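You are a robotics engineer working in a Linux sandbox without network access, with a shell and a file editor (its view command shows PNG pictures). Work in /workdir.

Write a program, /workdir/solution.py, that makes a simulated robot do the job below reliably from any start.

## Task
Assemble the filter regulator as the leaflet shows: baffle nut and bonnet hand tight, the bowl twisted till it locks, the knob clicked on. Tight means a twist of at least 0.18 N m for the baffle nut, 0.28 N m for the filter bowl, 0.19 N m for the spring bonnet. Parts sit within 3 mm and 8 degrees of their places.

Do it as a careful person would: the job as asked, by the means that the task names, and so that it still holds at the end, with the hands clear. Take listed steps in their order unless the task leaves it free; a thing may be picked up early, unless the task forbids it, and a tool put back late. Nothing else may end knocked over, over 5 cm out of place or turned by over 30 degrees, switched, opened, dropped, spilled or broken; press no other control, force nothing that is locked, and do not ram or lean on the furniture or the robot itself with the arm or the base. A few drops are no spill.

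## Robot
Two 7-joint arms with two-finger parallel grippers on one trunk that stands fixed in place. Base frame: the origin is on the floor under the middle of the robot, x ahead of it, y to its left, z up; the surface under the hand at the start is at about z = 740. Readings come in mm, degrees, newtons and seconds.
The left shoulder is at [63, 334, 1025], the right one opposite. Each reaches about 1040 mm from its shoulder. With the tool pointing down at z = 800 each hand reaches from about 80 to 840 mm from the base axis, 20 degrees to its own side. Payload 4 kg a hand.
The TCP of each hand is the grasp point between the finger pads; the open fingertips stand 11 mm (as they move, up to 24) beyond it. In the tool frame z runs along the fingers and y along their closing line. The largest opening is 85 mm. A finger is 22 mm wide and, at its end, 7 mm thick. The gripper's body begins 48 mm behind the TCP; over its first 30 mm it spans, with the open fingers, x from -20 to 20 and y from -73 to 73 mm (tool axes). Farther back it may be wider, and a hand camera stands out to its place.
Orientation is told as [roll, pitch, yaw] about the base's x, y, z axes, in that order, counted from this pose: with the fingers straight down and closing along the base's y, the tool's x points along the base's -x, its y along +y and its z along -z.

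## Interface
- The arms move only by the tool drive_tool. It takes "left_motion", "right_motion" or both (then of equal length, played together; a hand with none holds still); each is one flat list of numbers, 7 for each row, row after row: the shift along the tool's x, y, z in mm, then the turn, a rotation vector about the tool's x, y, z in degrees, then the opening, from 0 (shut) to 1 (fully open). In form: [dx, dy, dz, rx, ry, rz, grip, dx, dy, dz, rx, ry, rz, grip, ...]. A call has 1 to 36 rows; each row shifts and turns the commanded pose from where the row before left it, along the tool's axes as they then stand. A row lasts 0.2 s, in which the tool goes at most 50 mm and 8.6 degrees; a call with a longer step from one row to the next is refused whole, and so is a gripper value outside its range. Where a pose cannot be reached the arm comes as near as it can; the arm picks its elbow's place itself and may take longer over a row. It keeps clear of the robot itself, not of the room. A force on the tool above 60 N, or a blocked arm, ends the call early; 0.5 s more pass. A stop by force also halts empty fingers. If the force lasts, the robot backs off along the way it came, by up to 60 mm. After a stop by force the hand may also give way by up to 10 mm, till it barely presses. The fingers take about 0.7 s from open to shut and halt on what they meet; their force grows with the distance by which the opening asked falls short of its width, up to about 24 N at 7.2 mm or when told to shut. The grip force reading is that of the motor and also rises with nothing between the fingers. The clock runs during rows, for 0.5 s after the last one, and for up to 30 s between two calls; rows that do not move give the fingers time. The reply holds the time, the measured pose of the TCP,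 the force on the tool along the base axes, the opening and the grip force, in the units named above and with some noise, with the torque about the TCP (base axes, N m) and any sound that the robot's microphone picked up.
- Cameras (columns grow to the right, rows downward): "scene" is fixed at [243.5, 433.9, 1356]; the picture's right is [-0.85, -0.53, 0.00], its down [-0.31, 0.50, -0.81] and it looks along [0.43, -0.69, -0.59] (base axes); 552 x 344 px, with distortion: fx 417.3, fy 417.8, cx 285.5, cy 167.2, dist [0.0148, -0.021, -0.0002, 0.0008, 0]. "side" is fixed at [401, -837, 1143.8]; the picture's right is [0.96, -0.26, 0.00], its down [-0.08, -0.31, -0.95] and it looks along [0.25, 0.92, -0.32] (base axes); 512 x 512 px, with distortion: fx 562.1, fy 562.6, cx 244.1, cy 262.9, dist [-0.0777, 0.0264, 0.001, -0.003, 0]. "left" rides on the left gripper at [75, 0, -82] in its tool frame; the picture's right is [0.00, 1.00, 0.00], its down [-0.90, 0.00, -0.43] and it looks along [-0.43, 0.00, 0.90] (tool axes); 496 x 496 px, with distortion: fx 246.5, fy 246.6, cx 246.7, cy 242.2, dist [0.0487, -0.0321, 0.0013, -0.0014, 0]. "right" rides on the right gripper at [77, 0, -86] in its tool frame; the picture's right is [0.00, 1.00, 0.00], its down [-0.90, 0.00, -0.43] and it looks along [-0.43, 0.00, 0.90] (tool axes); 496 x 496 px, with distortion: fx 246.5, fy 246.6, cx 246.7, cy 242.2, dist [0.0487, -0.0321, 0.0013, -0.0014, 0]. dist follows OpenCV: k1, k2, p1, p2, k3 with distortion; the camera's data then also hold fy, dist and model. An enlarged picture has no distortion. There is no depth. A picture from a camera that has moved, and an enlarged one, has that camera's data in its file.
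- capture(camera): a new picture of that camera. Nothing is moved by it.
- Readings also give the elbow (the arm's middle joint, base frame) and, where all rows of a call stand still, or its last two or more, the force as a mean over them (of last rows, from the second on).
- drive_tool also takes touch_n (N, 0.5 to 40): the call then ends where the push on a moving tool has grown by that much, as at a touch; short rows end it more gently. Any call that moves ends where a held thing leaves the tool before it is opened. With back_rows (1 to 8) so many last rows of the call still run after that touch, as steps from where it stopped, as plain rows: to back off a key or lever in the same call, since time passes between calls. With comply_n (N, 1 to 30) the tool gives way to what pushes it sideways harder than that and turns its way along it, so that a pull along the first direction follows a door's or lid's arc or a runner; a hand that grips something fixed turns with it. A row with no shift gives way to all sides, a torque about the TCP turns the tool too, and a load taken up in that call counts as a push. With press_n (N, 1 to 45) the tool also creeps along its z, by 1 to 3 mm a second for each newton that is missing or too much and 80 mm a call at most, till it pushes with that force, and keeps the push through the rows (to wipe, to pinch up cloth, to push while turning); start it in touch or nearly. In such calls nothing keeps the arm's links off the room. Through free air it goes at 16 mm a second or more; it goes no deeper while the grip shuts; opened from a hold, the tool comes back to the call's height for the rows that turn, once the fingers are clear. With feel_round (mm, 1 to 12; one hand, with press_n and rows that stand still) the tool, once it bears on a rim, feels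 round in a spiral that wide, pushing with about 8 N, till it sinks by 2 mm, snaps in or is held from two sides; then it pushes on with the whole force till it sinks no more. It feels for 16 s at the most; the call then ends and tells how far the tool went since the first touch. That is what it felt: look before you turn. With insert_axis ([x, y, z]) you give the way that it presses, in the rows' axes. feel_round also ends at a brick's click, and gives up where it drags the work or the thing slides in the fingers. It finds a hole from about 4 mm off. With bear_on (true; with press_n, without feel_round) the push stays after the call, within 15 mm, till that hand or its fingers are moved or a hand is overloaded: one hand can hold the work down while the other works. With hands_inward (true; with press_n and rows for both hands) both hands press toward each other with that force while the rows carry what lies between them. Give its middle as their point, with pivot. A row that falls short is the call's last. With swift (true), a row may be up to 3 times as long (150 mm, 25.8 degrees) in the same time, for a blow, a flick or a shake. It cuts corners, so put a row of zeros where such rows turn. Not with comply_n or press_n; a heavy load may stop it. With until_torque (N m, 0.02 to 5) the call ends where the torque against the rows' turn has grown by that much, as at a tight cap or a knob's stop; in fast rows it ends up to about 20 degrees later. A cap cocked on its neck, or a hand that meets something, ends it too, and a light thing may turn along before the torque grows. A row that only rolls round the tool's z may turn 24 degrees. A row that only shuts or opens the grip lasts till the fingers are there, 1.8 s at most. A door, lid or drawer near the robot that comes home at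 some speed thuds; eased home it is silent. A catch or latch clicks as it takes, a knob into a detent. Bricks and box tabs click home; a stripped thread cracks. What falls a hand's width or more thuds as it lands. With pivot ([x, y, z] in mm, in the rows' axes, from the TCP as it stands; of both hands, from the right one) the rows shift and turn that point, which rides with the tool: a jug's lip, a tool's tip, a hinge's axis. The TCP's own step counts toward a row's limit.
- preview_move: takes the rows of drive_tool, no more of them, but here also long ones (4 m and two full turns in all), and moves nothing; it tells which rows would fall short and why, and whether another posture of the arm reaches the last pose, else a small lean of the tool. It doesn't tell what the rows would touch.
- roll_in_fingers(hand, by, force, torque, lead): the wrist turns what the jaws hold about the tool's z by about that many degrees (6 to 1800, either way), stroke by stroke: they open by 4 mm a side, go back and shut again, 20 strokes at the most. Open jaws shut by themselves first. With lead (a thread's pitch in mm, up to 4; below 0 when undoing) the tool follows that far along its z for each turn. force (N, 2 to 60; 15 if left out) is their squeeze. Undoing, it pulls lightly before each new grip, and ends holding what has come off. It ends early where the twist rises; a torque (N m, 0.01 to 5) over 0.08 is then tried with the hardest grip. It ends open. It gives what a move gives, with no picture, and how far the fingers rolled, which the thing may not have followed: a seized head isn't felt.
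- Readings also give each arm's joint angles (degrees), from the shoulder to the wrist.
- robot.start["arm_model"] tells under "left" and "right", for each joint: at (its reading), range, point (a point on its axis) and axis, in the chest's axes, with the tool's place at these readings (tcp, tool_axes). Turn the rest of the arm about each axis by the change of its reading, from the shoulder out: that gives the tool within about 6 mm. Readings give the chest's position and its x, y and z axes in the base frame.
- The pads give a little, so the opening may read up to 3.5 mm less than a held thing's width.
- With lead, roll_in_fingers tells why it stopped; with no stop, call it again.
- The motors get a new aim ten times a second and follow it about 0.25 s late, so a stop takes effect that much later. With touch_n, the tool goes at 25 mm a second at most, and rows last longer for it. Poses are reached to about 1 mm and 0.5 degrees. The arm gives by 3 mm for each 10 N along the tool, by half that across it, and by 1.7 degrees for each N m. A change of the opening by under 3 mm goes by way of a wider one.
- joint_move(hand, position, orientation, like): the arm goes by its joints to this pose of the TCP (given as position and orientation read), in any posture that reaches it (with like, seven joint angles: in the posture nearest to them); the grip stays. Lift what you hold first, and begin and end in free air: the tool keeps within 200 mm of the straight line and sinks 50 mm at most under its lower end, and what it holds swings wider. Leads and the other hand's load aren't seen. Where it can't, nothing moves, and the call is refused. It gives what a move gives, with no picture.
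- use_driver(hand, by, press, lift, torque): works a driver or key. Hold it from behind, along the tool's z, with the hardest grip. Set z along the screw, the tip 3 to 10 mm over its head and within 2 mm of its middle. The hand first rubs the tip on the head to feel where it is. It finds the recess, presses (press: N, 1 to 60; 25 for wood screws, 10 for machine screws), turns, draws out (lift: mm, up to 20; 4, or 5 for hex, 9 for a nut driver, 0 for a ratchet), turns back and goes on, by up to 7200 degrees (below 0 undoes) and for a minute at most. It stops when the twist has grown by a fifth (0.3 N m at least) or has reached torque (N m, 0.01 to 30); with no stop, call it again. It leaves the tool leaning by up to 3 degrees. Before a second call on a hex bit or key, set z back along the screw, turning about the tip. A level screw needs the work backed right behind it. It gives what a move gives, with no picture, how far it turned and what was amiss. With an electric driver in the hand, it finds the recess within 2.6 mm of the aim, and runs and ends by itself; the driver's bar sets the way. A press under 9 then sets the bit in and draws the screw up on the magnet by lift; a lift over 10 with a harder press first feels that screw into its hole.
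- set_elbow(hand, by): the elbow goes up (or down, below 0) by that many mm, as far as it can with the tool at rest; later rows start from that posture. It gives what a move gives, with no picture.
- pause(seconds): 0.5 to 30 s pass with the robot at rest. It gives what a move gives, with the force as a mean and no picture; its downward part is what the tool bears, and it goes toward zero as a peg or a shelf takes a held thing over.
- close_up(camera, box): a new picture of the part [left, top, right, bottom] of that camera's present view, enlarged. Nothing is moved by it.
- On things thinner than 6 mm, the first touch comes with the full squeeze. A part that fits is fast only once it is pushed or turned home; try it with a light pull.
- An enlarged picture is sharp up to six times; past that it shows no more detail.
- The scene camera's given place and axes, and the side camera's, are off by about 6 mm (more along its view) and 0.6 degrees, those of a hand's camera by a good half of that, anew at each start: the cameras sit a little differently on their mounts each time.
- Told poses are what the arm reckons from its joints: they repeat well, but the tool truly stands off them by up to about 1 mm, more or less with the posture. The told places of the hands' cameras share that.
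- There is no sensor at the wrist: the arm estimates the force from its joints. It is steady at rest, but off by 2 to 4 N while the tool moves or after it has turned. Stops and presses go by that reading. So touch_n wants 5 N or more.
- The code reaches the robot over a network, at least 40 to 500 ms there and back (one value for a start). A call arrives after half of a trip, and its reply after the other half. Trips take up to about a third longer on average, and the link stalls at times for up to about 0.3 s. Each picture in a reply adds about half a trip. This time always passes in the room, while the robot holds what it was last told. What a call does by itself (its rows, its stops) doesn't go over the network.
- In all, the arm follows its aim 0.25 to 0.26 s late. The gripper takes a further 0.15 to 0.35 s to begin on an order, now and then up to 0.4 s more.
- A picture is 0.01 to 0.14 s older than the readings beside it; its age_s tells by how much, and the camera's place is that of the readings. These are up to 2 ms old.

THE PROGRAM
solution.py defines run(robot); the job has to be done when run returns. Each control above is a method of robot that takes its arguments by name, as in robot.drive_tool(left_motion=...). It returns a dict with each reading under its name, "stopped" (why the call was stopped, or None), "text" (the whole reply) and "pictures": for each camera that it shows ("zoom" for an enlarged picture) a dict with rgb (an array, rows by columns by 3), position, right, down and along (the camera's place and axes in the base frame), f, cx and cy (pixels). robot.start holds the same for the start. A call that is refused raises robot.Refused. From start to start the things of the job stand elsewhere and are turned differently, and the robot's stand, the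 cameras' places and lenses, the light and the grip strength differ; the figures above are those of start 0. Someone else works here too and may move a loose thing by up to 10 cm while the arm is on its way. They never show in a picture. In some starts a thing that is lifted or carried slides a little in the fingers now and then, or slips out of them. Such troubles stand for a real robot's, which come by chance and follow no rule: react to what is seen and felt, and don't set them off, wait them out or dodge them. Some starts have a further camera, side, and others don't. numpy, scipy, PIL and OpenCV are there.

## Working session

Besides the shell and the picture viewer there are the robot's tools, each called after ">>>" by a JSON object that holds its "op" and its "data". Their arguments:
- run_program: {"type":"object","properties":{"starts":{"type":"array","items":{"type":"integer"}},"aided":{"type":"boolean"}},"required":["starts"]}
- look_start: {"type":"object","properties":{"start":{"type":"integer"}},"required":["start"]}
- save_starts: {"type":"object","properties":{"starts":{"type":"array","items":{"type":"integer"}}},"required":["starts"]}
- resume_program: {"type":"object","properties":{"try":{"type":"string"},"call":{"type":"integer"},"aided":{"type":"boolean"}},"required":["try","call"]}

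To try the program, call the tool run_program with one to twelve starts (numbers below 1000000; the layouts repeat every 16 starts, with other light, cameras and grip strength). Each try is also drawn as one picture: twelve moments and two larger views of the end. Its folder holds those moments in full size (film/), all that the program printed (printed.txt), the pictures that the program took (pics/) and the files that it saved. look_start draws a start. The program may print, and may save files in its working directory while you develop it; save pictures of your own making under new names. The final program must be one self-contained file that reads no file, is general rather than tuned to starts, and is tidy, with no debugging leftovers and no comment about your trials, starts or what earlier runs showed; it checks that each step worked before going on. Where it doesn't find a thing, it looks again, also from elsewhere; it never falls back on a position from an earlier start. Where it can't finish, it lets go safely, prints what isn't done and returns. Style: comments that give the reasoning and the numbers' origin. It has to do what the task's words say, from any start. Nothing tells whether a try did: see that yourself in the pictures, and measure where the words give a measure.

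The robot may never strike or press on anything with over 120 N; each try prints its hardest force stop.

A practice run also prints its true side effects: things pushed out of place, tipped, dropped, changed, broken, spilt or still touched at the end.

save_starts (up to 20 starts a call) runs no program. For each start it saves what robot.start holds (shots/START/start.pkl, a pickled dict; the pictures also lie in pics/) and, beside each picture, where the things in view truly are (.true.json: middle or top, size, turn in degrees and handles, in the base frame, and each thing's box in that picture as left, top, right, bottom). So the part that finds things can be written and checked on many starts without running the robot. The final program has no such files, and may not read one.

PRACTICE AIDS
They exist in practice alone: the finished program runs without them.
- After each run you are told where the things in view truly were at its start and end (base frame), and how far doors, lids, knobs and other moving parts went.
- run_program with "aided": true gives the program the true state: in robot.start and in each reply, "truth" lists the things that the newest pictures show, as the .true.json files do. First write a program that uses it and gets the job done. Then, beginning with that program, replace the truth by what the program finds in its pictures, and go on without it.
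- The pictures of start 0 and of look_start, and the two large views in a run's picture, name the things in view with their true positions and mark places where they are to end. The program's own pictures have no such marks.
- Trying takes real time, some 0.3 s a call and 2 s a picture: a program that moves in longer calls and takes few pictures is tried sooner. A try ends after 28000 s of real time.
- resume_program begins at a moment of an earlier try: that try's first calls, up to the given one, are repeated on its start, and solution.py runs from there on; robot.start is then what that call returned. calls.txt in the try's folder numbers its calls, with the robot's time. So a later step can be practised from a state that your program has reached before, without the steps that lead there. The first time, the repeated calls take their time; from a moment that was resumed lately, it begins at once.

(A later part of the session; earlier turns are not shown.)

```bash
cd /workdir && cat src/3_parts.py src/4_hand.py
```

```text
# ---------------------------------------------------------------- the parts

class Part:
    """A thing of the job. Its frame stands on the middle of its foot, z up.

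    columns   upright cylinders (x, y, radius, top) that enclose it, for keeping clear of it
    faces     painted bands (paint, from, to) along its outline, for telling it from others
    signs     level rings (paint, inner radius, outer radius, height) by which a survey finds it, or if it is
              oblong, level strips along its x (paint, from, to, height, half width)
    grip, tip the width that the fingers take, and the height of their tips on it
    Heights of its foot above the bench as it goes on, at socket (x along the head):
    clear     the top of what it passes over    mouth   where it has to be centred
    rest      where the fingers let go          seat    where it ends
    twist     the twist that makes it tight (N m), with the pitch of its thread, or none for a twist lock
    snap      the push that clicks it on (N)
    """

    def __init__(self, name, shape, columns, faces, signs=None, grip=0, tip=0, socket=0,
                 clear=0, mouth=0, rest=0, seat=0, twist=0, pitch=0, snap=0):
        self.name, self.shape, self.grip, self.tip = name, shape, grip, tip
        self.standing, self.faint = self, 1.0
        self.columns = np.array([(0, 0, *column)[-4:] for column in columns], float)
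        self.oblong = bool(self.columns[:, 0].any())
        self.radius, self.height = (abs(self.columns[:, 0]) + self.columns[:, 2]).max(), self.columns[:, 3].max()
        self.patches = [(paint, np.vstack([circle(*v, 2)[0] for v in np.linspace(a, b, 3)])) for paint, a, b in faces]
        self.signs = signs or [(paint, a[0], b[0], a[1]) for paint, a, b in faces if a[1] == b[1] > 0]
        self.socket, self.clear, self.mouth, self.rest, self.seat = socket, clear, mouth, rest, seat
        self.twist, self.pitch, self.snap = twist, pitch, snap
        self.foot = np.vstack([circle(r, 0, 6)[0] + [x, y, 0] for x, y, r, _ in self.columns])
        self.skin = np.vstack([self.foot] + [circle(r, z, 6)[0] + [x, y, 0] for x, y, r, z in self.columns])


class Fallen(Part):
    """A part that lies on its side, as a thing of its own. Its x runs along the part's axis toward the top.

    Its origin is under the place where the fingers take it: at that far from the foot, where the axis is at
    that height and dips by slope. sides are the painted bands that show now. Seen from the side, a thing that is
    clear, open or tiny matches only the share faint of what a solid one does.
    """

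    def __init__(self, part, at, height, slope, tip, sides, faint=1.0):
        frame = Pose(height * Z, turn((90 + slope) * Y)) * Pose(-at * Z)
        stations = [(z, part.columns[part.columns[:, 3] >= z, 2].max()) for z in np.linspace(0, part.height, 9)]
        strips = [("dusky" if paint == "brass" else paint, a[1] - at, b[1] - at, height + 0.8 * a[0], 0.7 * a[0])
                  for paint, a, b in sides]  # from afar, so small a piece of brass blends with its shadow
        super().__init__("fallen " + part.name, Body((part.shape, frame)),
                         [(z - at, 0, r, height + r) for z, r in stations], sides, strips, part.grip, tip)
        self.standing, self.faint, self.frame = part, faint, Pose(frame.p, turn(90 * Y))
        self.patches = [(paint, frame.out(P)) for paint, P in self.patches]


STUD, BOSS = -40.0, 40.0  # the two sockets, along the head's x
TOP = 36.0  # of the head's block

HEAD = Part(
    "head",
    Body(Block((-74, -28, 0), (74, 28, TOP - 0.3),
               [((-72, s * 28, TOP - 0.4), (72, s * 28, TOP - 0.4)) for s in (-1, 1)]
               + [((s * 74, -26, TOP - 0.4), (s * 74, 26, TOP - 0.4)) for s in (-1, 1)]),
         (Turned([(23.4, TOP - 1), (27.5, TOP - 1), (27.5, 44.3), (24.9, 44.3), (23.4, 42.8)],
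                 [(27.5, 44.3), (24.9, 44.3), (23.4, 42.8), (23.4, TOP), (27.5, TOP)], []), Pose(STUD * X)),
         (Turned([(0, TOP - 1), (3, TOP - 1), (3, 85.8), (2.1, 87), (0, 87)],
                 [(2.1, 87)], [((3, TOP + 2), (3, 85.5))]), Pose(STUD * X)),
         (Turned([(19, TOP - 1), (21.9, TOP - 1), (21.9, 45.2), (20.1, 46.1), (19, 45)],
                 [(21.9, 45.2), (20.1, 46.1), (19, 45), (19, TOP), (6.8, TOP)], []), Pose(BOSS * X))),
    [(x, 0, 28, TOP) for x in (-20, 0, 20, 46)] + [(x, y, 11, TOP) for x in (-65, 65) for y in (-19, 0, 19)]
    + [(x, 0, 9, 28) for x in (-78, 78)] + [(STUD, 0, 28, 45), (STUD, 0, 3, 87), (BOSS, 0, 22, 46)],
    [], [("grey", -74, 74, TOP, 28)], grip=56, tip=10)

RING = Part(
    "swirl ring",
    Turned([(3.5, 0), (15, 0), (15, 8.5), (8.3, 8.5), (8.3, 11.5), (6.8, 13), (3.5, 13)],
           [(15, 8.5), (8.3, 11.5), (6.8, 13), (3.5, 13), (8.3, 8.5)], []),
    [(19, 13)], [("lime", (9, 8.5), (14, 8.5))],
    grip=37, tip=2.5, socket=STUD, clear=87, mouth=87, rest=43.5, seat=36)  # the fingertips stay above the collar

ELEMENT = Part(
    "filter element",
    Turned([(8.9, 0), (12.9, 0), (12.9, 32), (8.9, 32)], [(12.9, 0), (12.9, 31.8), (8.9, 32)]),
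    [(13, 32)], [("brown", (9.7, 32), (12.2, 32))],
    grip=25.6, tip=12, socket=STUD, clear=87, mouth=49, rest=44.5, seat=44.5)

NUT = Part(
    "baffle nut",
    Turned([(3.3, 0), (17, 0), (17, 10), (3.3, 10)], flanks=[]),
    [(17.5, 10)], [("white", (5, 10), (15, 10))],
    grip=33.3, tip=1.5, socket=STUD, clear=87, mouth=87, rest=82.5, seat=76.7, twist=0.18, pitch=1)

BOWL = Part(
    "filter bowl",
    Body(Turned([(0, 0), (23, 0), (23, 9), (24.2, 9), (24.2, 18), (23, 18.8), (23, 56.5), (0, 56.5)],
                [(23, 0), (24.2, 9), (24.2, 18), (23, 18.8)], [((24.2, 9), (24.2, 18)), ((23, 20), (23, 56))]),
         (Dome(23, 16.3), Pose(56.5 * Z)), Turned([(0, 72.5), (4.35, 72.5), (4.35, 81.5), (0, 81.5)])),
    [(24.5, 64), (17, 73), (5, 82)], [("black", (1, 81.5), (3, 81.5))], [("black", 0, 3, 80), ("glass", 9, 17, 68)],
    grip=45.6, tip=28, socket=STUD, clear=87, mouth=44.3, rest=37, seat=36, twist=0.28)

POPPET = Part(
    "valve poppet",
    Turned([(0, 0), (4.8, 0), (6, 1.2), (6, 5.5), (5.6, 5.9), (5.2, 8), (3, 8), (3, 17.3), (2.35, 18), (0, 18)],
           [(6, 1.2), (5.6, 5.9), (5.2, 8), (3, 8), (3, 17.3), (2.35, 18)]),
    [(6, 18)], [("brass", (0.5, 18), (1.6, 18)), ("black", (3.7, 8), (4.7, 8))], [("dusky", 0, 4, 9)],
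    grip=6, tip=9, socket=BOSS, clear=46, mouth=TOP, rest=29, seat=18)  # the fingertips stay above the block

DIAPHRAGM = Part(
    "diaphragm",
    Turned([(0, 0), (18.5, 0), (18.5, 2), (13, 2), (13, 3.2), (5.5, 3.2), (5.5, 14.5), (4, 17), (0, 17)],
           [(18.5, 0), (18.5, 2), (13, 3.1), (4, 17)], [((5.5, 4), (5.5, 14.5))]),
    [(18.5, 4), (5.5, 17)], [("black", (14.5, 2), (17, 2)), ("brass", (7, 3.2), (12, 3.2))],
    grip=10.8, tip=8.5, socket=BOSS, clear=46, mouth=46, rest=36, seat=36)

SPRING = Part(
    "range spring",
    Turned([(6.7, 0), (9.3, 0), (9.3, 31), (6.7, 31)], [(9.3, 1.3), (9.3, 30.7), (6.7, 30.7)], [((9.2, 1), (9.2, 30))]),
    [(9.5, 32)], [("green", (7.4, 31), (8.6, 31))], [("green", 7.4, 8.6, z) for z in (2, 30)],
    grip=18.6, tip=14, socket=BOSS, clear=53, mouth=53, rest=39.7, seat=39.7)

BONNET = Part(
    "spring bonnet",
    Turned([(0, 0), (25, 0), (25, 13), (15, 22), (14, 40), (5, 40), (5, 50), (4, 51), (0, 51)]),
    [(25.5, 14), (20, 22), (15, 40), (5, 51)], [("black", (23, 15), (17, 20.3)), ("black", (7, 40), (12, 40))],
    [("black", 0, 21, 18)],
    grip=29, tip=23.5, socket=BOSS, clear=72, mouth=46, rest=41, seat=36, twist=0.19, pitch=2)

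SKIRT = Part("bonnet's skirt", None, BONNET.columns[:1], [], grip=50, tip=3, twist=BONNET.twist)  # a second hold on it

KNOB = Part(
    "setting knob",
    Turned([(0, 0), (16, 0), (16, 20), (14, 22), (0, 22)]),
    [(16.5, 22)], [("blue", (1, 22), (12, 22))],
    grip=32.3, tip=5, socket=BOSS, clear=87, mouth=87, rest=76, seat=76, snap=14)

PARTS = [RING, ELEMENT, NUT, BOWL, POPPET, DIAPHRAGM, SPRING, BONNET, KNOB]  # in the leaflet's order

# The slender ones may topple when they slip from the fingers. The poppet rests on its foot's rim, or on its stem too.
POPPET_SIDES = [("brass", (6, 1.5), (6, 4.5)), ("brass", (3, 9), (3, 17))]
FALLEN = [
    Fallen(ELEMENT, 18, 12.9, 0, 4, [("brown", (12.9, 2), (12.9, 30))]),
    Fallen(BOWL, 42, 23.2, 2, 14, [("black", (24.2, 10), (24.2, 17)), ("glass", (23, 25), (23, 55)),
                                   ("black", (4.35, 74), (4.35, 80))], faint=0.55),
    Fallen(POPPET, 11, 6, 0, 1, POPPET_SIDES, faint=0.6), Fallen(POPPET, 11, 4.4, 16, 1, POPPET_SIDES, faint=0.6),
    Fallen(SPRING, 18, 9.6, 0, 2, [("green", (9.3, 2), (9.3, 29))], faint=0.5)]


# ---------------------------------------------------------------- a hand

DOWN = np.diag([-1.0, 1.0, -1.0])  # the tool's axes at an orientation of zero
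BENCH = 740.0  # height of the bench top, as the task gives it; each arm measures its own offset from it
TRAVEL = 160.0  # of the TCP above the bench: shut fingertips then pass 18 mm over the fitted bowl
USUAL_POSTURE = [-45, 30, -80, 85, 30, 90, 145]  # joint angles of either arm with its elbow out and its tool down


def upright(position, yaw):
    return Pose(position, turn([0, 0, yaw]) @ DOWN)


def tip_reach(width):
    """How far the fingertips stand beyond the TCP: 11 mm when open, more as they swing in on their 57 mm links."""
    return 11 + 0.96 * (np.sqrt(57.15 ** 2 - (width / 2 - 4.9) ** 2) - 43)


def fingers(width):
    """The fingers as a camera sees them, in the tool frame: the pads with their edges, and the links behind."""
    h, tip = width / 2 + (0.3 if width > 84 else 0.0), tip_reach(width)
    pieces = []
    for s in (-1, 1):
        lines = [((11, s * (h + d), tip - 36), (11, s * (h + d), tip - 7)) for d in (1.55, 6.65)]
        lines += [((-11, s * h, tip - 30), (-11, s * h, tip - 7)), ((-5, s * h, tip), (5, s * h, tip)),
                  ((11, s * (h + 2), tip - 37.6), (11, s * (h + 6), tip - 37.6)),
                  ((11, s * (h + 1), tip - 3.35), (11, s * (h + 6), tip - 3.35))]
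        pieces += [Block((-11, s * h, tip - 37.6), (11, s * (h + 6.65), tip), lines),
                   Block((-7, s * (h + 6), tip - 60), (7, s * (h + 13), tip - 9)),
                   Block((-19, s * (h + 2), tip - 90), (13, s * (h + 25), tip - 41))]
    return Body(*pieces)


@lru_cache
def hull(width):
    """Points on the outside of the gripper, its camera and the wrist, in the tool frame, for keeping clear."""
    h, tip = width / 2, tip_reach(width)
    # Stations (half thickness, y, z) up the back of a finger, and up its inner link.
    back = [(11, h, tip), (11, h + 7, tip), (11, h + 7, tip - 9), (8, h + 13, tip - 10), (8, h + 14, tip - 32),
            (20, h + 15, tip - 38), (14, h + 32, tip - 45), (14, 66, -62), (14, 70, -90)]
    inner = [(11, h, tip), (11, h, tip - 36), (20, h, tip - 38), (20, 0, -58)]
    rails = np.vstack([line(a, b, 5)[0] for run in (back, inner) for a, b in zip(run, run[1:])] + [back])
    points = [rails * [k, s, 1] for k in (-1, -0.5, 0, 0.5, 1) for s in (-1, 1)]
    points += [circle(radius, z, 10)[0] for radius, z in ((25, -62), (38, -72), (38, -100), (47, -140), (47, -180))]
    points += [grid(10, 20, 20, 20) + [82, 0, -92], grid(10, 10, 20, 20) + [-55, 0, -102]]  # camera; plug box
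    return np.vstack(points)


class Hand:
    """One arm with its gripper and camera."""

    def __init__(self, robot, side, readings):
        self.robot, self.side, self.readings = robot, side, readings
        self.sign = 1 if side == "left" else -1
        self.offset = np.zeros(3)  # added to this arm's readings, it puts the bench top at BENCH
        self.aim = self.pose  # the commanded pose, from which the rows count
        self.opening = 85.0
        self.load = self.held = None  # the part in the fingers, and its pose in the tool frame
        self.clicked = False  # whether a catch has been heard to take since the fingers last shut
        self.lens = robot.start["pictures"][side]
        self.told_mount = self.mount = self.pose.inverse() * told_pose(self.lens)
        self.bench = None  # the bench's colour to this camera
        self.calibrated = self.levelled = False
        model = robot.start["arm_model"][side]
        shoulder, elbow, wrist = np.array(model["point"])[[1, 3, 5]]
        self.shoulder = robot.start["chest position"] + shoulder @ np.array(robot.start["chest axes"])
        # The wrist is kept 15 mm short of the stretched arm, where its joints still answer small moves.
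        self.span = np.linalg.norm(elbow - shoulder) + np.linalg.norm(wrist - elbow) - 15
        self.length = np.linalg.norm(model["tcp"] - wrist)

    def read(self, name):
        return self.readings[f"{self.side}_{name}"]

    @property
    def pose(self):
        turned = Rotation.from_euler("xyz", self.read("orientation"), degrees=True).as_matrix()
        return Pose(self.read("position") + self.offset, turned @ DOWN)

    @property
    def width(self):
        return self.read("width")

    @property
    def contorted(self):
        """The range of the yaw holds for the usual posture alone, in which the last joint reads about 140 less the yaw.

        The arm may start with its elbow swung inward, and after a steep lean its wrist may be bent the other way.
        """
        joints = self.read("joint angles")
        return joints[2] > 30 or joints[5] < 0 or abs(joints[6] - 140 + self.sign * self.yaw_of(self.pose)) > 70

    def slack(self, tcp, axis=-Z):
        """How much farther the arm could stretch with the tool there, pointing along that axis."""
        return self.span - np.linalg.norm(tcp - self.length * axis - self.shoulder, axis=-1)

    def reaches(self, tcp, axis=-Z, margin=0):
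        """Whether the tool gets over that place at its travelling height."""
        return self.slack(tcp * [1, 1, 0] + (BENCH + TRAVEL) * Z, axis) >= margin

    def unwound(self, yaw):
        """The yaw as the last joint counts it, whose range is centred about 130 degrees toward the arm's side."""
        return (yaw - 130 * self.sign + 180) % 360 - 180 + 130 * self.sign

    def can_roll(self, yaw):
        """The joint turns 175 degrees either way; the rest of the arm's posture takes up to 20 of them."""
        return abs(self.unwound(yaw) - 130 * self.sign) <= 155

    def yaw_of(self, pose):
        return self.unwound(bearing([pose.R[1, 1] - pose.R[0, 0], -pose.R[0, 1] - pose.R[1, 0]]))

    def holds(self, part):
        """The pads give by up to 3.5 mm, and the swirl ring's vanes make its width vary."""
        return abs(self.width - part.grip) < 0.15 * part.grip + 2

    def within_reach(self, pose):
        """The pose, drawn toward the shoulder as far as the arm needs."""
        while self.slack(pose.p, pose.R[:, 2]) < 0:
            pose = pose.moved(5 * unit((self.shoulder - pose.p) * [1, 1, 0]))
        return pose

    def call(self, name, **arguments):
        try:
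            reply = getattr(self.robot, name)(**arguments)
        except self.robot.Refused as refusal:
            raise Mishap(f"{name} was refused: {refusal}") from None
        self.readings.update(reply)
        self.clicked |= "snap" in str(reply.get("heard"))
        DEV.call(self, name, arguments, reply)  # DEV
        return reply

    def follow(self, poses, **options):
        """Drive through the poses, one row each. True if it ended early at a touch that was asked for."""
        for i in range(0, len(poses), 36):
            rows, at = [], self.aim
            for pose in poses[i:i + 36]:
                step, at = at.inverse() * pose, pose
                rows += [*np.round(step.p, 3), *turn_of(step.R), self.opening / 85]
            reply = self.call("drive_tool", **{f"{self.side}_motion": [float(v) for v in rows]}, **options)
            miss = np.r_[self.pose.p - at.p, turn_of(self.pose.R @ at.R.T)]
            allowed = 6 + 0.3 * options.get("touch_n", 0)  # the arm gives by 0.3 mm for each newton
            astray = np.linalg.norm(miss[:3]) > allowed or np.linalg.norm(miss[3:]) > 4
            # The commanded pose can't be read. After a stop it is where the tool stands, and after a longer way
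            # (which is through free air) the estimate is drawn toward the measured pose, so that it can't drift.
            travelled = np.linalg.norm(at.p - self.aim.p) > 15
            self.aim = self.pose if reply["stopped"] or astray else at.nudged(0.3 * miss * travelled)
            if self.load and not self.holds(self.load):
                lost, self.load = self.load, None
                raise Mishap(f"the {lost.name} slipped out of the fingers")
            if reply["stopped"]:
                if "touch_n" in options and "as much as was asked" in reply["stopped"]:
                    return True
                raise Mishap(reply["stopped"])
            if astray:
                raise Mishap(f"the {self.side} hand fell short of its aim")
        return False

    def between(self, a, b, step):
        """Poses from a to b, rolling the way that keeps the last joint in its range."""
        ends = []
        for pose in (a, b):
            yaw = self.yaw_of(pose)
            ends.append(np.r_[pose.p, turn_of(pose.R @ upright(pose.p, yaw).R.T), yaw])
        way = ends[1] - ends[0]
        # A row may turn by 8.6 degrees at most.
        n = int(np.ceil(max(1, np.linalg.norm(way[:3]) / step, np.linalg.norm(way[3:]) / 7.5)))
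        return [upright(w[:3], w[6]).nudged(np.r_[0, 0, 0, w[3:6]]) for w in np.linspace(*ends, n + 1)[1:]]

    def move(self, *goals, step=40.0, **options):
        """Go through the goals at step mm a row, and come to rest."""
        poses, at = [], self.aim
        for goal in goals:
            poses += self.between(at, goal, step)
            at = goal
        return self.follow(poses + [at], **options)

    def fly(self, goal):
        """Go to the goal with empty fingers: straight up, over everything, and straight down, feeling the way."""
        tops = [self.within_reach(pose.at_height(max(pose.p[2], BENCH + TRAVEL))) for pose in (self.aim, goal)]
        if goal.p[2] > BENCH + TRAVEL - 1:
            self.move(*tops, goal)
        elif self.move(*tops) or self.move(goal, step=5, touch_n=14):
            raise Mishap(f"the {self.side} hand met something on its way down")

    def park(self):
        """Go out of the other hand's way. There is room there to swing back into the usual posture, too."""
        try:
            self.fly(upright([440, 420 * self.sign, 1020], 0))
        except Mishap:
            if not self.contorted or self.pose.p[2] < 1000:  # a contorted arm may not reach that yaw
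                raise
        if self.contorted:
            self.call("joint_move", hand=self.side, position=[440, 420 * self.sign, 1020], orientation=[0, 0, 0],
                      like=USUAL_POSTURE)
            self.aim = self.pose

    def shift(self, by, **options):
        return self.move(self.aim.moved(by), **options)

    def twist(self, by, step):
        """Roll clockwise about the tool's own axis. Returns the torque, which grows as something resists."""
        poses = [self.aim * Pose(R=turn(a * Z)) for a in np.linspace(0, by, int(abs(by) / step + 0.99) + 1)]
        self.follow(poses[1:] + poses[-1:])
        return self.read("torque")[2]

    def set_opening(self, opening):
        self.opening = float(np.clip(opening, 0, 85))
        self.follow([self.aim] * 2)

    def grip(self, part):
        self.clicked = False
        self.set_opening(0)
        if not self.holds(part):
            raise Mishap(f"the fingers closed on {self.width:.0f} mm, not on the {part.name}")

    def release(self, by=8):
        self.load = None
        self.set_opening(self.width + by)

    def view(self, picture):
        view = View(picture, (told_pose(picture) * self.told_mount.inverse()).moved(self.offset), self.mount)
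        if self.bench is not None:
            view.balance(self.bench)
        return view

    def capture(self):
        return self.view(self.call("capture", camera=self.side)["pictures"][self.side])

    def look_at_bench(self):
        """A whole picture; the first also gives the bench's colour, which fills most of the stretch ahead."""
        view = self.capture()
        if self.bench is None:
            self.bench = np.median(sample(view.tint, view.project(grid(10, 130, 200, 0) + [650, 0, BENCH])), 0)
            view.balance(self.bench)
        DEV.keep(f"v{DEV.n:04d}", view, bench=self.bench)  # DEV
        return view

    def close_up(self, points, margin):
        """An enlarged picture of the points with a margin round them; it is sharp up to six times."""
        camera = View(self.lens, self.pose, self.mount)
        points = np.atleast_2d(points)
        uv, pad = camera.project(points), margin * camera.scale(points.mean(0))
        low, high = uv.min(0) - pad, uv.max(0) + pad
        half = np.clip((high - low).max() / 2, camera.size.min() / 12, camera.size.min() / 2)
        middle = np.clip((low + high) / 2, half, camera.size - half)
        box = [int(v) for v in (*(middle - half), *(middle + half))]
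        return self.view(self.call("close_up", camera=self.side, box=box)["pictures"]["zoom"])

    def in_view(self, but):
        """The fingers and their load, as solids that hide what is behind them; the pads bulge round a load."""
        loads = [] if self.load in (None, but) else [(self.load.shape, self.pose * self.held)]
        return [(fingers(self.width - 1.2 * bool(self.load)), self.pose)] + loads

    def find_own_fingers(self):
        """Correct the camera's place from the open fingers: the told one is off by up to a centimetre."""
        view, shape = self.capture(), fingers(self.width)
        shifts = grid(0.7, 5, 5, 12) * [1, 1, 1.5] @ view.eye.R.T  # most of the error lies along the view
        seen, _ = search(view, shape, view.tool, [], shifts)
        rough = self.mount = self.mount.moved(-view.tool.into(seen.p))
        views = [self.close_up(self.pose.out([[11, s * 50, -27], [-11, s * 42, 11]]), 6) for s in (-1, 1)]

        def scene(x):
            return [(view, view.tool * rough.nudged(x), shape, view.tool, []) for view in views]
        # The pads' edges lie 1.5 mm apart, so several starts are tried against catching the wrong one.
        starts = [(0, 0, 0), (1, 0, 0), (-1, 0, 0), (1, 0, -1.5), (-1, 0, 1.5)]
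        x, share = max((refine(scene, (*start, 0, 0, 0), [3, 3, 3, 0.01, 0.01, 0.3]) for start in starts),
                       key=lambda found: found[1])
        DEV.log("fingers", self.side, rough.nudged(x).p - self.told_mount.p, x[3:], share)  # DEV
        self.calibrated = share > 0.6
        self.mount = rough.nudged(x) if self.calibrated else self.told_mount
```

```bash
cd /workdir && cat src/5_bench.py src/6_plan.py
```

```text
# ---------------------------------------------------------------- finding things on the bench

CELL = 1.5  # a survey picture shows about that much in a pixel; the map covers the bench as far as the arms reach
MAP = np.stack(np.meshgrid(np.arange(380, 880, CELL), np.arange(-480, 480, CELL), BENCH, indexing="ij"), -1)[:, :, 0]
OPEN = 38  # the room round a spot where a part may be put down: the widest one and a finger beside it
FOUND = 0.25  # of the quality of a fit: the thing itself gives 0.3 to 0.9, anything else next to nothing


def cell_of(P):
    cells = np.round((np.asarray(P)[..., :2] - MAP[0, 0, :2]) / CELL).astype(int)
    return tuple(np.moveaxis(np.clip(cells, 0, np.array(MAP.shape[:2]) - 1), -1, 0))


def from_above(view, paint, height):
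    """A map of how much a level plane at that height above the bench looks like the paint."""
    uv = view.project(MAP + height * Z)
    return sample(likeness(view.tint, paint), uv) * view.within(uv)


def averaged(image, stencil, reach):
    """The map's mean under a stencil, which tells of points within reach whether they belong to it."""
    points = grid(CELL, reach, reach)
    kernel = stencil(points).astype(np.float32).reshape(round(len(points) ** 0.5), -1)
    return np.maximum(cv2.filter2D(image, -1, kernel / kernel.sum()), 0)


def ringed(image, inner, outer):
    return averaged(image, lambda P: abs(across(P) - (inner + outer) / 2) <= (outer - inner + CELL) / 2, outer + CELL)


def peaks(score):
    cells = np.argwhere((score == maximum_filter(score, 15)) & (score > 0.02))
    return sorted(map(tuple, cells), key=lambda cell: -score[cell])[:12]


def hunches(view, part):
    """Where the part may stand, as (score, pose): its colours in their pattern, with bench top around them."""
    bare = from_above(view, "bench", 0)
    if not part.oblong:
        signs = [ringed(from_above(view, paint, z), inner, outer) for paint, inner, outer, z in part.signs]
        score = np.prod(signs, 0) ** (1 / len(signs)) * ringed(bare, part.radius + 5, part.radius + 14)
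        return [(score[cell], Pose(MAP[cell])) for cell in peaks(score)]
    maps, scores, yaws = [from_above(view, sign[0], sign[3]) for sign in part.signs], [], np.arange(0, 360, 10)
    for yaw in yaws:
        def beyond(P, low, high, half):
            return (np.abs(P @ turn(yaw * Z)[:2, :2] - [(low + high) / 2, 0]) - [(high - low) / 2, half]).max(1)
        signs = [averaged(image, lambda P: beyond(P, low, high, half) < CELL / 2, part.radius)
                 for image, (_, low, high, _, half) in zip(maps, part.signs)]
        outline = part.columns[:, 0].min(), part.columns[:, 0].max(), part.columns[:, 2].max()
        scores.append(np.prod(signs, 0) ** (1 / len(signs))
                      * averaged(bare, lambda P: abs(beyond(P, *outline) - 20) < 12, part.radius + 40))
    score, best = np.max(scores, 0), np.argmax(scores, 0)
    return [(score[cell], Pose(MAP[cell], turn(yaws[best[cell]] * Z))) for cell in peaks(score)]


def yaws_to_try(part, count):
    """Turns either way of a guess, in steps that move the ends of an oblong thing by 1.3 mm."""
    return np.arange(-count, count + 1) * np.degrees(2.6 / np.ptp(part.columns[:, 0])) if part.oblong else (0,)


def clearance(points, columns):
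    """How far each point stays from the columns (x, y, radius, top), beside or above them."""
    points = points[:, None]
    gaps = np.maximum(across(points[..., :2] - columns[:, :2]) - columns[:, 2], points[..., 2] - columns[:, 3])
    return gaps.min(1, initial=999)


def columns_of(things):
    return np.vstack([np.zeros((0, 4))] + [
        np.c_[pose.out(part.columns[:, :3] * [1, 1, 0])[:, :2], part.columns[:, 2], pose.p[2] + part.columns[:, 3]]
        for part, pose in things.items()])


class Bench:
    """What is known of the things of the job: where they stand, and which are on the head."""

    def __init__(self):
        self.places = {}  # of the head and the loose parts
        self.fitted = {}  # the parts on the head, with the height of their feet
        self.room = None  # a map of the distance to the nearest edge, painted line or thing of another job
        self.open = None  # a map of where things may be put down
        self.failed = []  # the grips that were in use at a mishap

    def on_head(self, part, height):
        return Pose(self.places[HEAD].out([part.socket, 0, height]))

    def things(self, *but):
        """Every known thing with its pose; leaving out the head leaves out what is on it."""
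        things = {part: pose for part, pose in self.places.items() if part not in but}
        if HEAD in things:
            things.update({part: self.on_head(part, z) for part, z in self.fitted.items() if part not in but})
        return things

    def measure(self, hand, part, guess, view=None, others=(), **freedom):
        """Fit a thing to a close-up. Returns its pose and a quality, from its outline and its colours."""
        view = view or hand.close_up(guess.out(part.skin), 12)
        others = [*others, *hand.in_view(part)] + [
            (other.shape, pose) for other, pose in self.things(part).items() if across(pose.p - guess.p) < 160]
        shape = part.shape
        if part is HEAD:  # what is on it hides its own edges, and stands in for them
            shape = Body(shape, *[(other.shape, Pose([other.socket, 0, z])) for other, z in self.fitted.items()])
        pose, quality = fit(view, shape, guess, others, **freedom)
        if part.patches:
            quality *= paint_match(view, part, pose, others) ** 0.5 / part.faint
        DEV.fit(part, view, shape, pose, others, quality, guess)  # DEV
        return pose, quality

    def confirm(self, hand, part, view=None, others=()):
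        """Measure a thing where it was last seen. It is forgotten if it is no longer there."""
        yaws = yaws_to_try(part, 4 if view is None else 0)  # a picture taken for another purpose shows too little
        pose, quality = self.measure(hand, part, self.places[part], view, others, reach=(6, 6, 0), yaws=yaws)
        if quality < FOUND:
            del self.places[part]
            raise Mishap(f"the {part.name} is not where it was")
        self.places[part] = pose
        return pose

    def seek(self, views, part):
        """Look closely at the likeliest places for a thing, in the views of both hands: (quality, thing, pose)."""
        known = self.things(part)
        solids, columns = [(other.shape, pose) for other, pose in known.items()], columns_of(known)
        leads = [(score, hand, pose) for hand, view in views.items() for score, pose in hunches(view, part)
                 if clearance(pose.p[None], columns)[0] > 0
                 and in_sight(view, view.eye, pose.out([0.8 * part.height * Z]), solids)[0]]
        if part is not part.standing:  # nothing that lies beyond the work space is taken for one of ours
            beyond = cv2.distanceTransform(np.uint8(~self.open), cv2.DIST_L2, 5) * CELL - OPEN
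            leads = [lead for lead in leads if beyond[cell_of(lead[2].p)] < 20]
        best = (0, part, None)
        for _, hand, guess in sorted(leads, key=lambda lead: -lead[0])[:5]:
            view = hand.close_up(guess.out(part.skin), 25 if part is HEAD else 12)
            for flip in (0, 180)[:1 + part.oblong]:  # the map tells its line only roughly, and not which end is which
                pose, quality = self.measure(hand, part, guess.nudged([0, 0, 0, 0, 0, flip]), view,
                                             reach=(13, 13, 0), yaws=yaws_to_try(part, 10))
                best = max(best, (quality, part, pose), key=lambda found: found[0])
            if best[0] > 1.6 * FOUND:
                break
        return best

    def credit(self, found):
        """Whether a part stands or lies is told by the plain match; each failed grip counts against a reading."""
        quality, thing, _ = found
        return quality * thing.faint * 0.8 ** sum(grip.part is thing for grip in self.failed)

    def knows(self, part):
        return any(thing.standing is part for thing in self.places)

    def survey(self, views, parts):
        """Check the known places and seek the rest; large things first, as they rule out places for the small."""
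        for part, place in list(self.places.items()):
            try:
                self.confirm(min(views, key=lambda hand: across(hand.pose.p - place.p)), part)
            except Mishap:
                pass
        for part in sorted(parts, key=lambda part: (part is not HEAD, part is POPPET)):
            if not self.knows(part):
                finds = [self.seek(views, part)]
                if self.open is not None and self.credit(finds[0]) < 1.6 * FOUND:
                    finds += [self.seek(views, fallen) for fallen in FALLEN if fallen.standing is part]
                quality, thing, pose = max(finds, key=lambda found: (found[0] > FOUND, self.credit(found)))
                if quality > FOUND:
                    self.places[thing] = pose
        self.map_room(views.values())

    def map_room(self, views):
        """The work space is the bare bench top, with what the job's own things hide of it."""
        usable = np.zeros(MAP.shape[:2], np.uint8)
        for view in views:
            usable |= ringed(from_above(view, "bench", 0), 0, 2) > 0.25
        for x, y, radius, top in columns_of(self.things()):
            foot = np.array([x, y, BENCH])
            eye = min((view.eye.p for view in views), key=lambda eye: across(eye - foot))
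            shade = eye + (foot - eye) * (eye[2] - BENCH) / (eye[2] - top)
            ends = [tuple(int(v) for v in cell_of(point))[::-1] for point in (foot, shade)]
            cv2.line(usable, *ends, 1, int(2 * (1.2 * radius + 8) / CELL))
        self.room = cv2.distanceTransform(np.pad(usable, 1), cv2.DIST_L2, 5)[1:-1, 1:-1] * CELL
        # Of the open stretches the widest is this job's; the others lie beyond the painted line.
        _, areas = cv2.connectedComponents((self.room > OPEN).astype(np.uint8))
        self.open = areas == areas.flat[np.argmax(self.room)]


# ---------------------------------------------------------------- choosing grips and places

LEANS = (0, 8, 15, 22, 30)  # a tool that leans forward reaches farther
STEEP = 50  # the lean at which a fallen part is taken: the gripper's body then stays 20 mm off the bench
APPROACH = 65.0  # the holding hand comes in along its axis from that far back


def leaning(yaw, lean):
    """The tool's axes at that yaw, with the fingers swung away from the camera's side by lean."""
    return upright((0, 0, 0), yaw).R @ turn(-lean * Y)


def gripping(part, place, R, along=0.0):
    """The tool's pose, with axes R, that holds a part standing at that place (along: off its middle)."""
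    lean = round(R[2, 0], 2)
    # A leaning pad takes the part 4 mm toward its low corner, and that corner (7 mm on) keeps the tips' height.
    on_tip = np.array([-4 * np.sign(lean), 0, tip_reach(part.grip)])
    return Pose(place.out([along, 0, part.tip + 7 * abs(lean)]) - R @ on_tip, R)


def spread(part):
    """The opening with which the fingers go over a part: 6 mm a side covers the error of a close look."""
    return part.grip + 12


def holding(head, part):
    """The tool's pose that holds the head while the part is twisted.

    It takes the far end and leans 45 degrees outward, which leaves the other hand free to turn all round.
    """
    end = -np.sign(part.socket)
    return Pose(head.out([64 * end, 0, 26]), leaning(bearing(end * head.R[:, 0]), -45))


class Grip:
    """A way to take a part (and to put it down at goal), with its gap to the nearest thing, and its cost."""

    def __init__(self, bench, hand, part, place, yaw, lean, along=0.0, goal=None):
        self.hand, self.lean, self.along = hand, lean, along
        self.tool = gripping(part, place, leaning(yaw, lean), along)
        tools = [self.tool] + ([goal * place.inverse() * self.tool] if goal else [])
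        self.gap, self.nearest, self.cost = 8.0, None, np.inf  # more room than 8 mm is no gain
        yaws = [hand.yaw_of(tool) for tool in tools]
        if not all(hand.can_roll(yaw) and hand.reaches(tool.p, tool.R[:, 2]) for yaw, tool in zip(yaws, tools)):
            return
        points = hull(spread(part))
        obstacles = [(other, tool.out(points), columns_of({other: pose}))
                     for other, pose in bench.things(part).items() for tool in tools if across(pose.p - tool.p) < 240]
        if part is HEAD:  # the fingers must also pass what stands on it
            own = columns_of({other: pose for other, pose in bench.things().items() if other in (HEAD, *bench.fitted)})
            obstacles.append((HEAD, self.tool.out(points), own[own[:, 3] > BENCH + TOP + 1]))
        for other, points, columns in obstacles:
            gap = clearance(points[points[:, 2] < columns[:, 3].max() + 8], columns).min(initial=999)
            if gap < self.gap:
                self.gap, self.nearest = gap, other
        # Room counts most, then not failing the same way twice, an upright tool, the nearer arm and little rolling.
        self.part, self.yaw = part, yaws[0]
        failures = sum(old.part is part and old.hand is hand and abs(old.yaw - self.yaw) < 35 for old in bench.failed)
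        self.cost = (-10 * self.gap + 15 * failures + 2 * abs(lean) + along + 0.05 * across(place.p - hand.shoulder)
                     + 0.1 * np.abs(np.diff([0] + yaws)).sum())


def best_grip(bench, hands, part, place, leans=(0,), goal=None):
    """The cheapest grip, or None if the part is out of reach."""
    if part.oblong:  # across it; off the middle, the fingers pass the bowl on the head and a fallen poppet's foot
        ways = [(bearing(place.R[:, 0]) + flip, side * lean, along) for flip in (0, 180) for lean in leans
                for side in (1, -1) for along in ((0, 7) if part is HEAD else (9,))]
        grips = [Grip(bench, hand, part, place, *way, goal) for hand in hands for way in ways]
    else:
        grips = [Grip(bench, hand, part, place, hand.sign * yaw, lean)
                 for hand in hands for yaw in range(-20, 271, 10) for lean in leans if not lean or yaw <= 90]
    return min((grip for grip in grips if grip.cost < np.inf), key=lambda grip: grip.cost, default=None)


def crowding(part, local, twists):
    """The gap between a loose part, at places in the head's frame, and the room that the work on the head takes.

    That is the head with a margin, the hand that moves it, and the hand that holds it for the earlier twists.
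    """
    head = Pose()
    points = [grid(4, 88, 32, 0), gripping(HEAD, head, DOWN).out(hull(spread(HEAD)))]
    points += [holding(head, other).out(hull(80)) for other in twists if PARTS.index(other) < PARTS.index(part)]
    points = np.vstack(points)
    return cKDTree(points[points[:, 2] < part.height + 8, :2]).query(local[..., :2])[0] - part.radius


def choose_site(bench, hands, todo):
    """Where the head should stand for the rest of the job, and the loose parts that are in the way there.

    The choice takes the fewest moves. Its present place competes with narrower margins, so that it stays put.
    """
    head, twists = bench.places[HEAD], [part for part in todo if part.twist]
    sites = grid(10, 150, 160, 30) + [600, 0, 90]  # (x, y, yaw), where the reach of the two arms overlaps
    sites = np.vstack([[*head.p[:2], bearing(head.R[:, 0])], sites, sites + [0, 0, 180]])
    moved = np.arange(len(sites)) > 0
    ex = np.stack([np.cos(np.radians(sites[:, 2])), np.sin(np.radians(sites[:, 2])), 0 * moved], 1)
    ey, middle = np.cross(Z, ex), np.c_[sites[:, :2], np.full(len(sites), BENCH)]

    feet = middle[:, None] + HEAD.foot[::8, :1] * ex[:, None] + HEAD.foot[::8, 1:2] * ey[:, None]
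    usable = ~moved | (bench.open[cell_of(middle)] & (bench.room[cell_of(feet)].min(1) > 12))
    served = {socket: np.array([hand.reaches(middle + socket * ex, margin=15 * moved) for hand in hands])
              for socket in (STUD, BOSS)}
    for part in todo:
        usable &= served[part.socket].any(0)
    for part in twists:  # with the head across the robot, each arm works at its own end and they never cross
        near = holding(Pose(), part) * Pose(-APPROACH * Z)
        tcp, axis = middle + near.p[0] * ex + near.p[2] * Z, near.R[0, 2] * ex + near.R[2, 2] * Z
        left, right = served[part.socket] & [hand.slack(tcp, axis) > 15 * moved for hand in hands[::-1]]
        usable &= np.where(part.socket * ex[:, 1] > 0, left, right) & (abs(ex[:, 1]) > np.cos(np.radians(36)))

    # Costs count in moves of one part. The head costs more, above all once loose parts ride on it; the small terms
    # break ties toward a short way, little turning and a place squarely before the robot.
    cost = moved * (3.5 if bench.fitted else 1.5) + across(middle - head.p) / 2000 + 0.3 * abs(ex[:, 0])
    cost += 0.1 * (1 - ex @ head.R[:, 0]) + abs(middle[:, 1]) / 500
    blocks = {}
    for part, place in bench.places.items():
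        if part is not HEAD and place.p[2] < BENCH + 5:
            local = np.stack([((place.p - middle) * axis).sum(1) for axis in (ex, ey)], 1)
            gap = crowding(part, local, twists)
            blocks[part] = gap < np.where(moved, 10, 2 if twists else -np.inf)
            takers = np.array([hand.reaches(place.p) for hand in hands])
            cost += (blocks[part] | ~served[part.socket][takers].any(0)) + 0.02 * np.clip(25 - gap, 0, 15)
    cost[~usable] = np.inf
    options = [(cost[0], 0, head)]
    for yaw in np.unique(sites[1:, 2]):  # how well a hand can take it there depends mostly on the turn
        i = np.argmin(np.where(moved & (sites[:, 2] == yaw), cost, np.inf))
        site = Pose(middle[i], turn(yaw * Z))
        grip = moved[i] and cost[i] < cost[0] and best_grip(bench, hands, HEAD, head, LEANS, site)
        if grip:
            options.append((cost[i] + 0.15 * (8 - max(grip.gap, 0)) + 0.01 * abs(grip.lean), i, site))
    least, best, site = min(options, key=lambda option: option[0])
    if least == np.inf:
        raise Mishap("the head can't be brought to where both hands reach it")
    return site, [part for part in blocks if blocks[part][best]]


def choose_spot(bench, hands, hand, part, tool, site, todo):
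    """The nearest roomy spot for a part that the hand holds at that tool pose, as a shift across the bench.

    From there an upright hand should be able to take it straight to the head, once that stands at its site.
    """
    shifts = grid(10, 300, 400, 0)
    place = tool * hand.held
    spots = place.p + shifts
    gap = clearance(spots, columns_of(bench.things(part))) - part.radius
    usable = bench.open[cell_of(spots)] & hand.reaches(tool.p + shifts, tool.R[:, 2]) & (gap > 12)
    cost = across(shifts) + 10 * np.clip(40 - gap, 0, None)
    if site and part is not HEAD:
        gap = crowding(part.standing, site.into(spots), [other for other in todo if other.twist])
        takers = [other for other in hands if other.reaches(site.out(part.socket * X))]
        cost += 1000 * (gap < 20) + 1000 * ~np.any([other.reaches(spots, margin=15) for other in takers], 0)
    tools = [tool] if part is part.standing else [tool, gripping(part, place, leaning(180, -STEEP))]
    points, columns = np.vstack([tool.out(hull(spread(part))) for tool in tools]), columns_of(bench.things(part))
    for i in np.argsort(np.where(usable, cost, np.inf))[:usable.sum()]:
        if (clearance(points + shifts[i], columns) > 9).all():
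            return shifts[i]
    raise Mishap(f"there is no room to put the {part.name} down")
```

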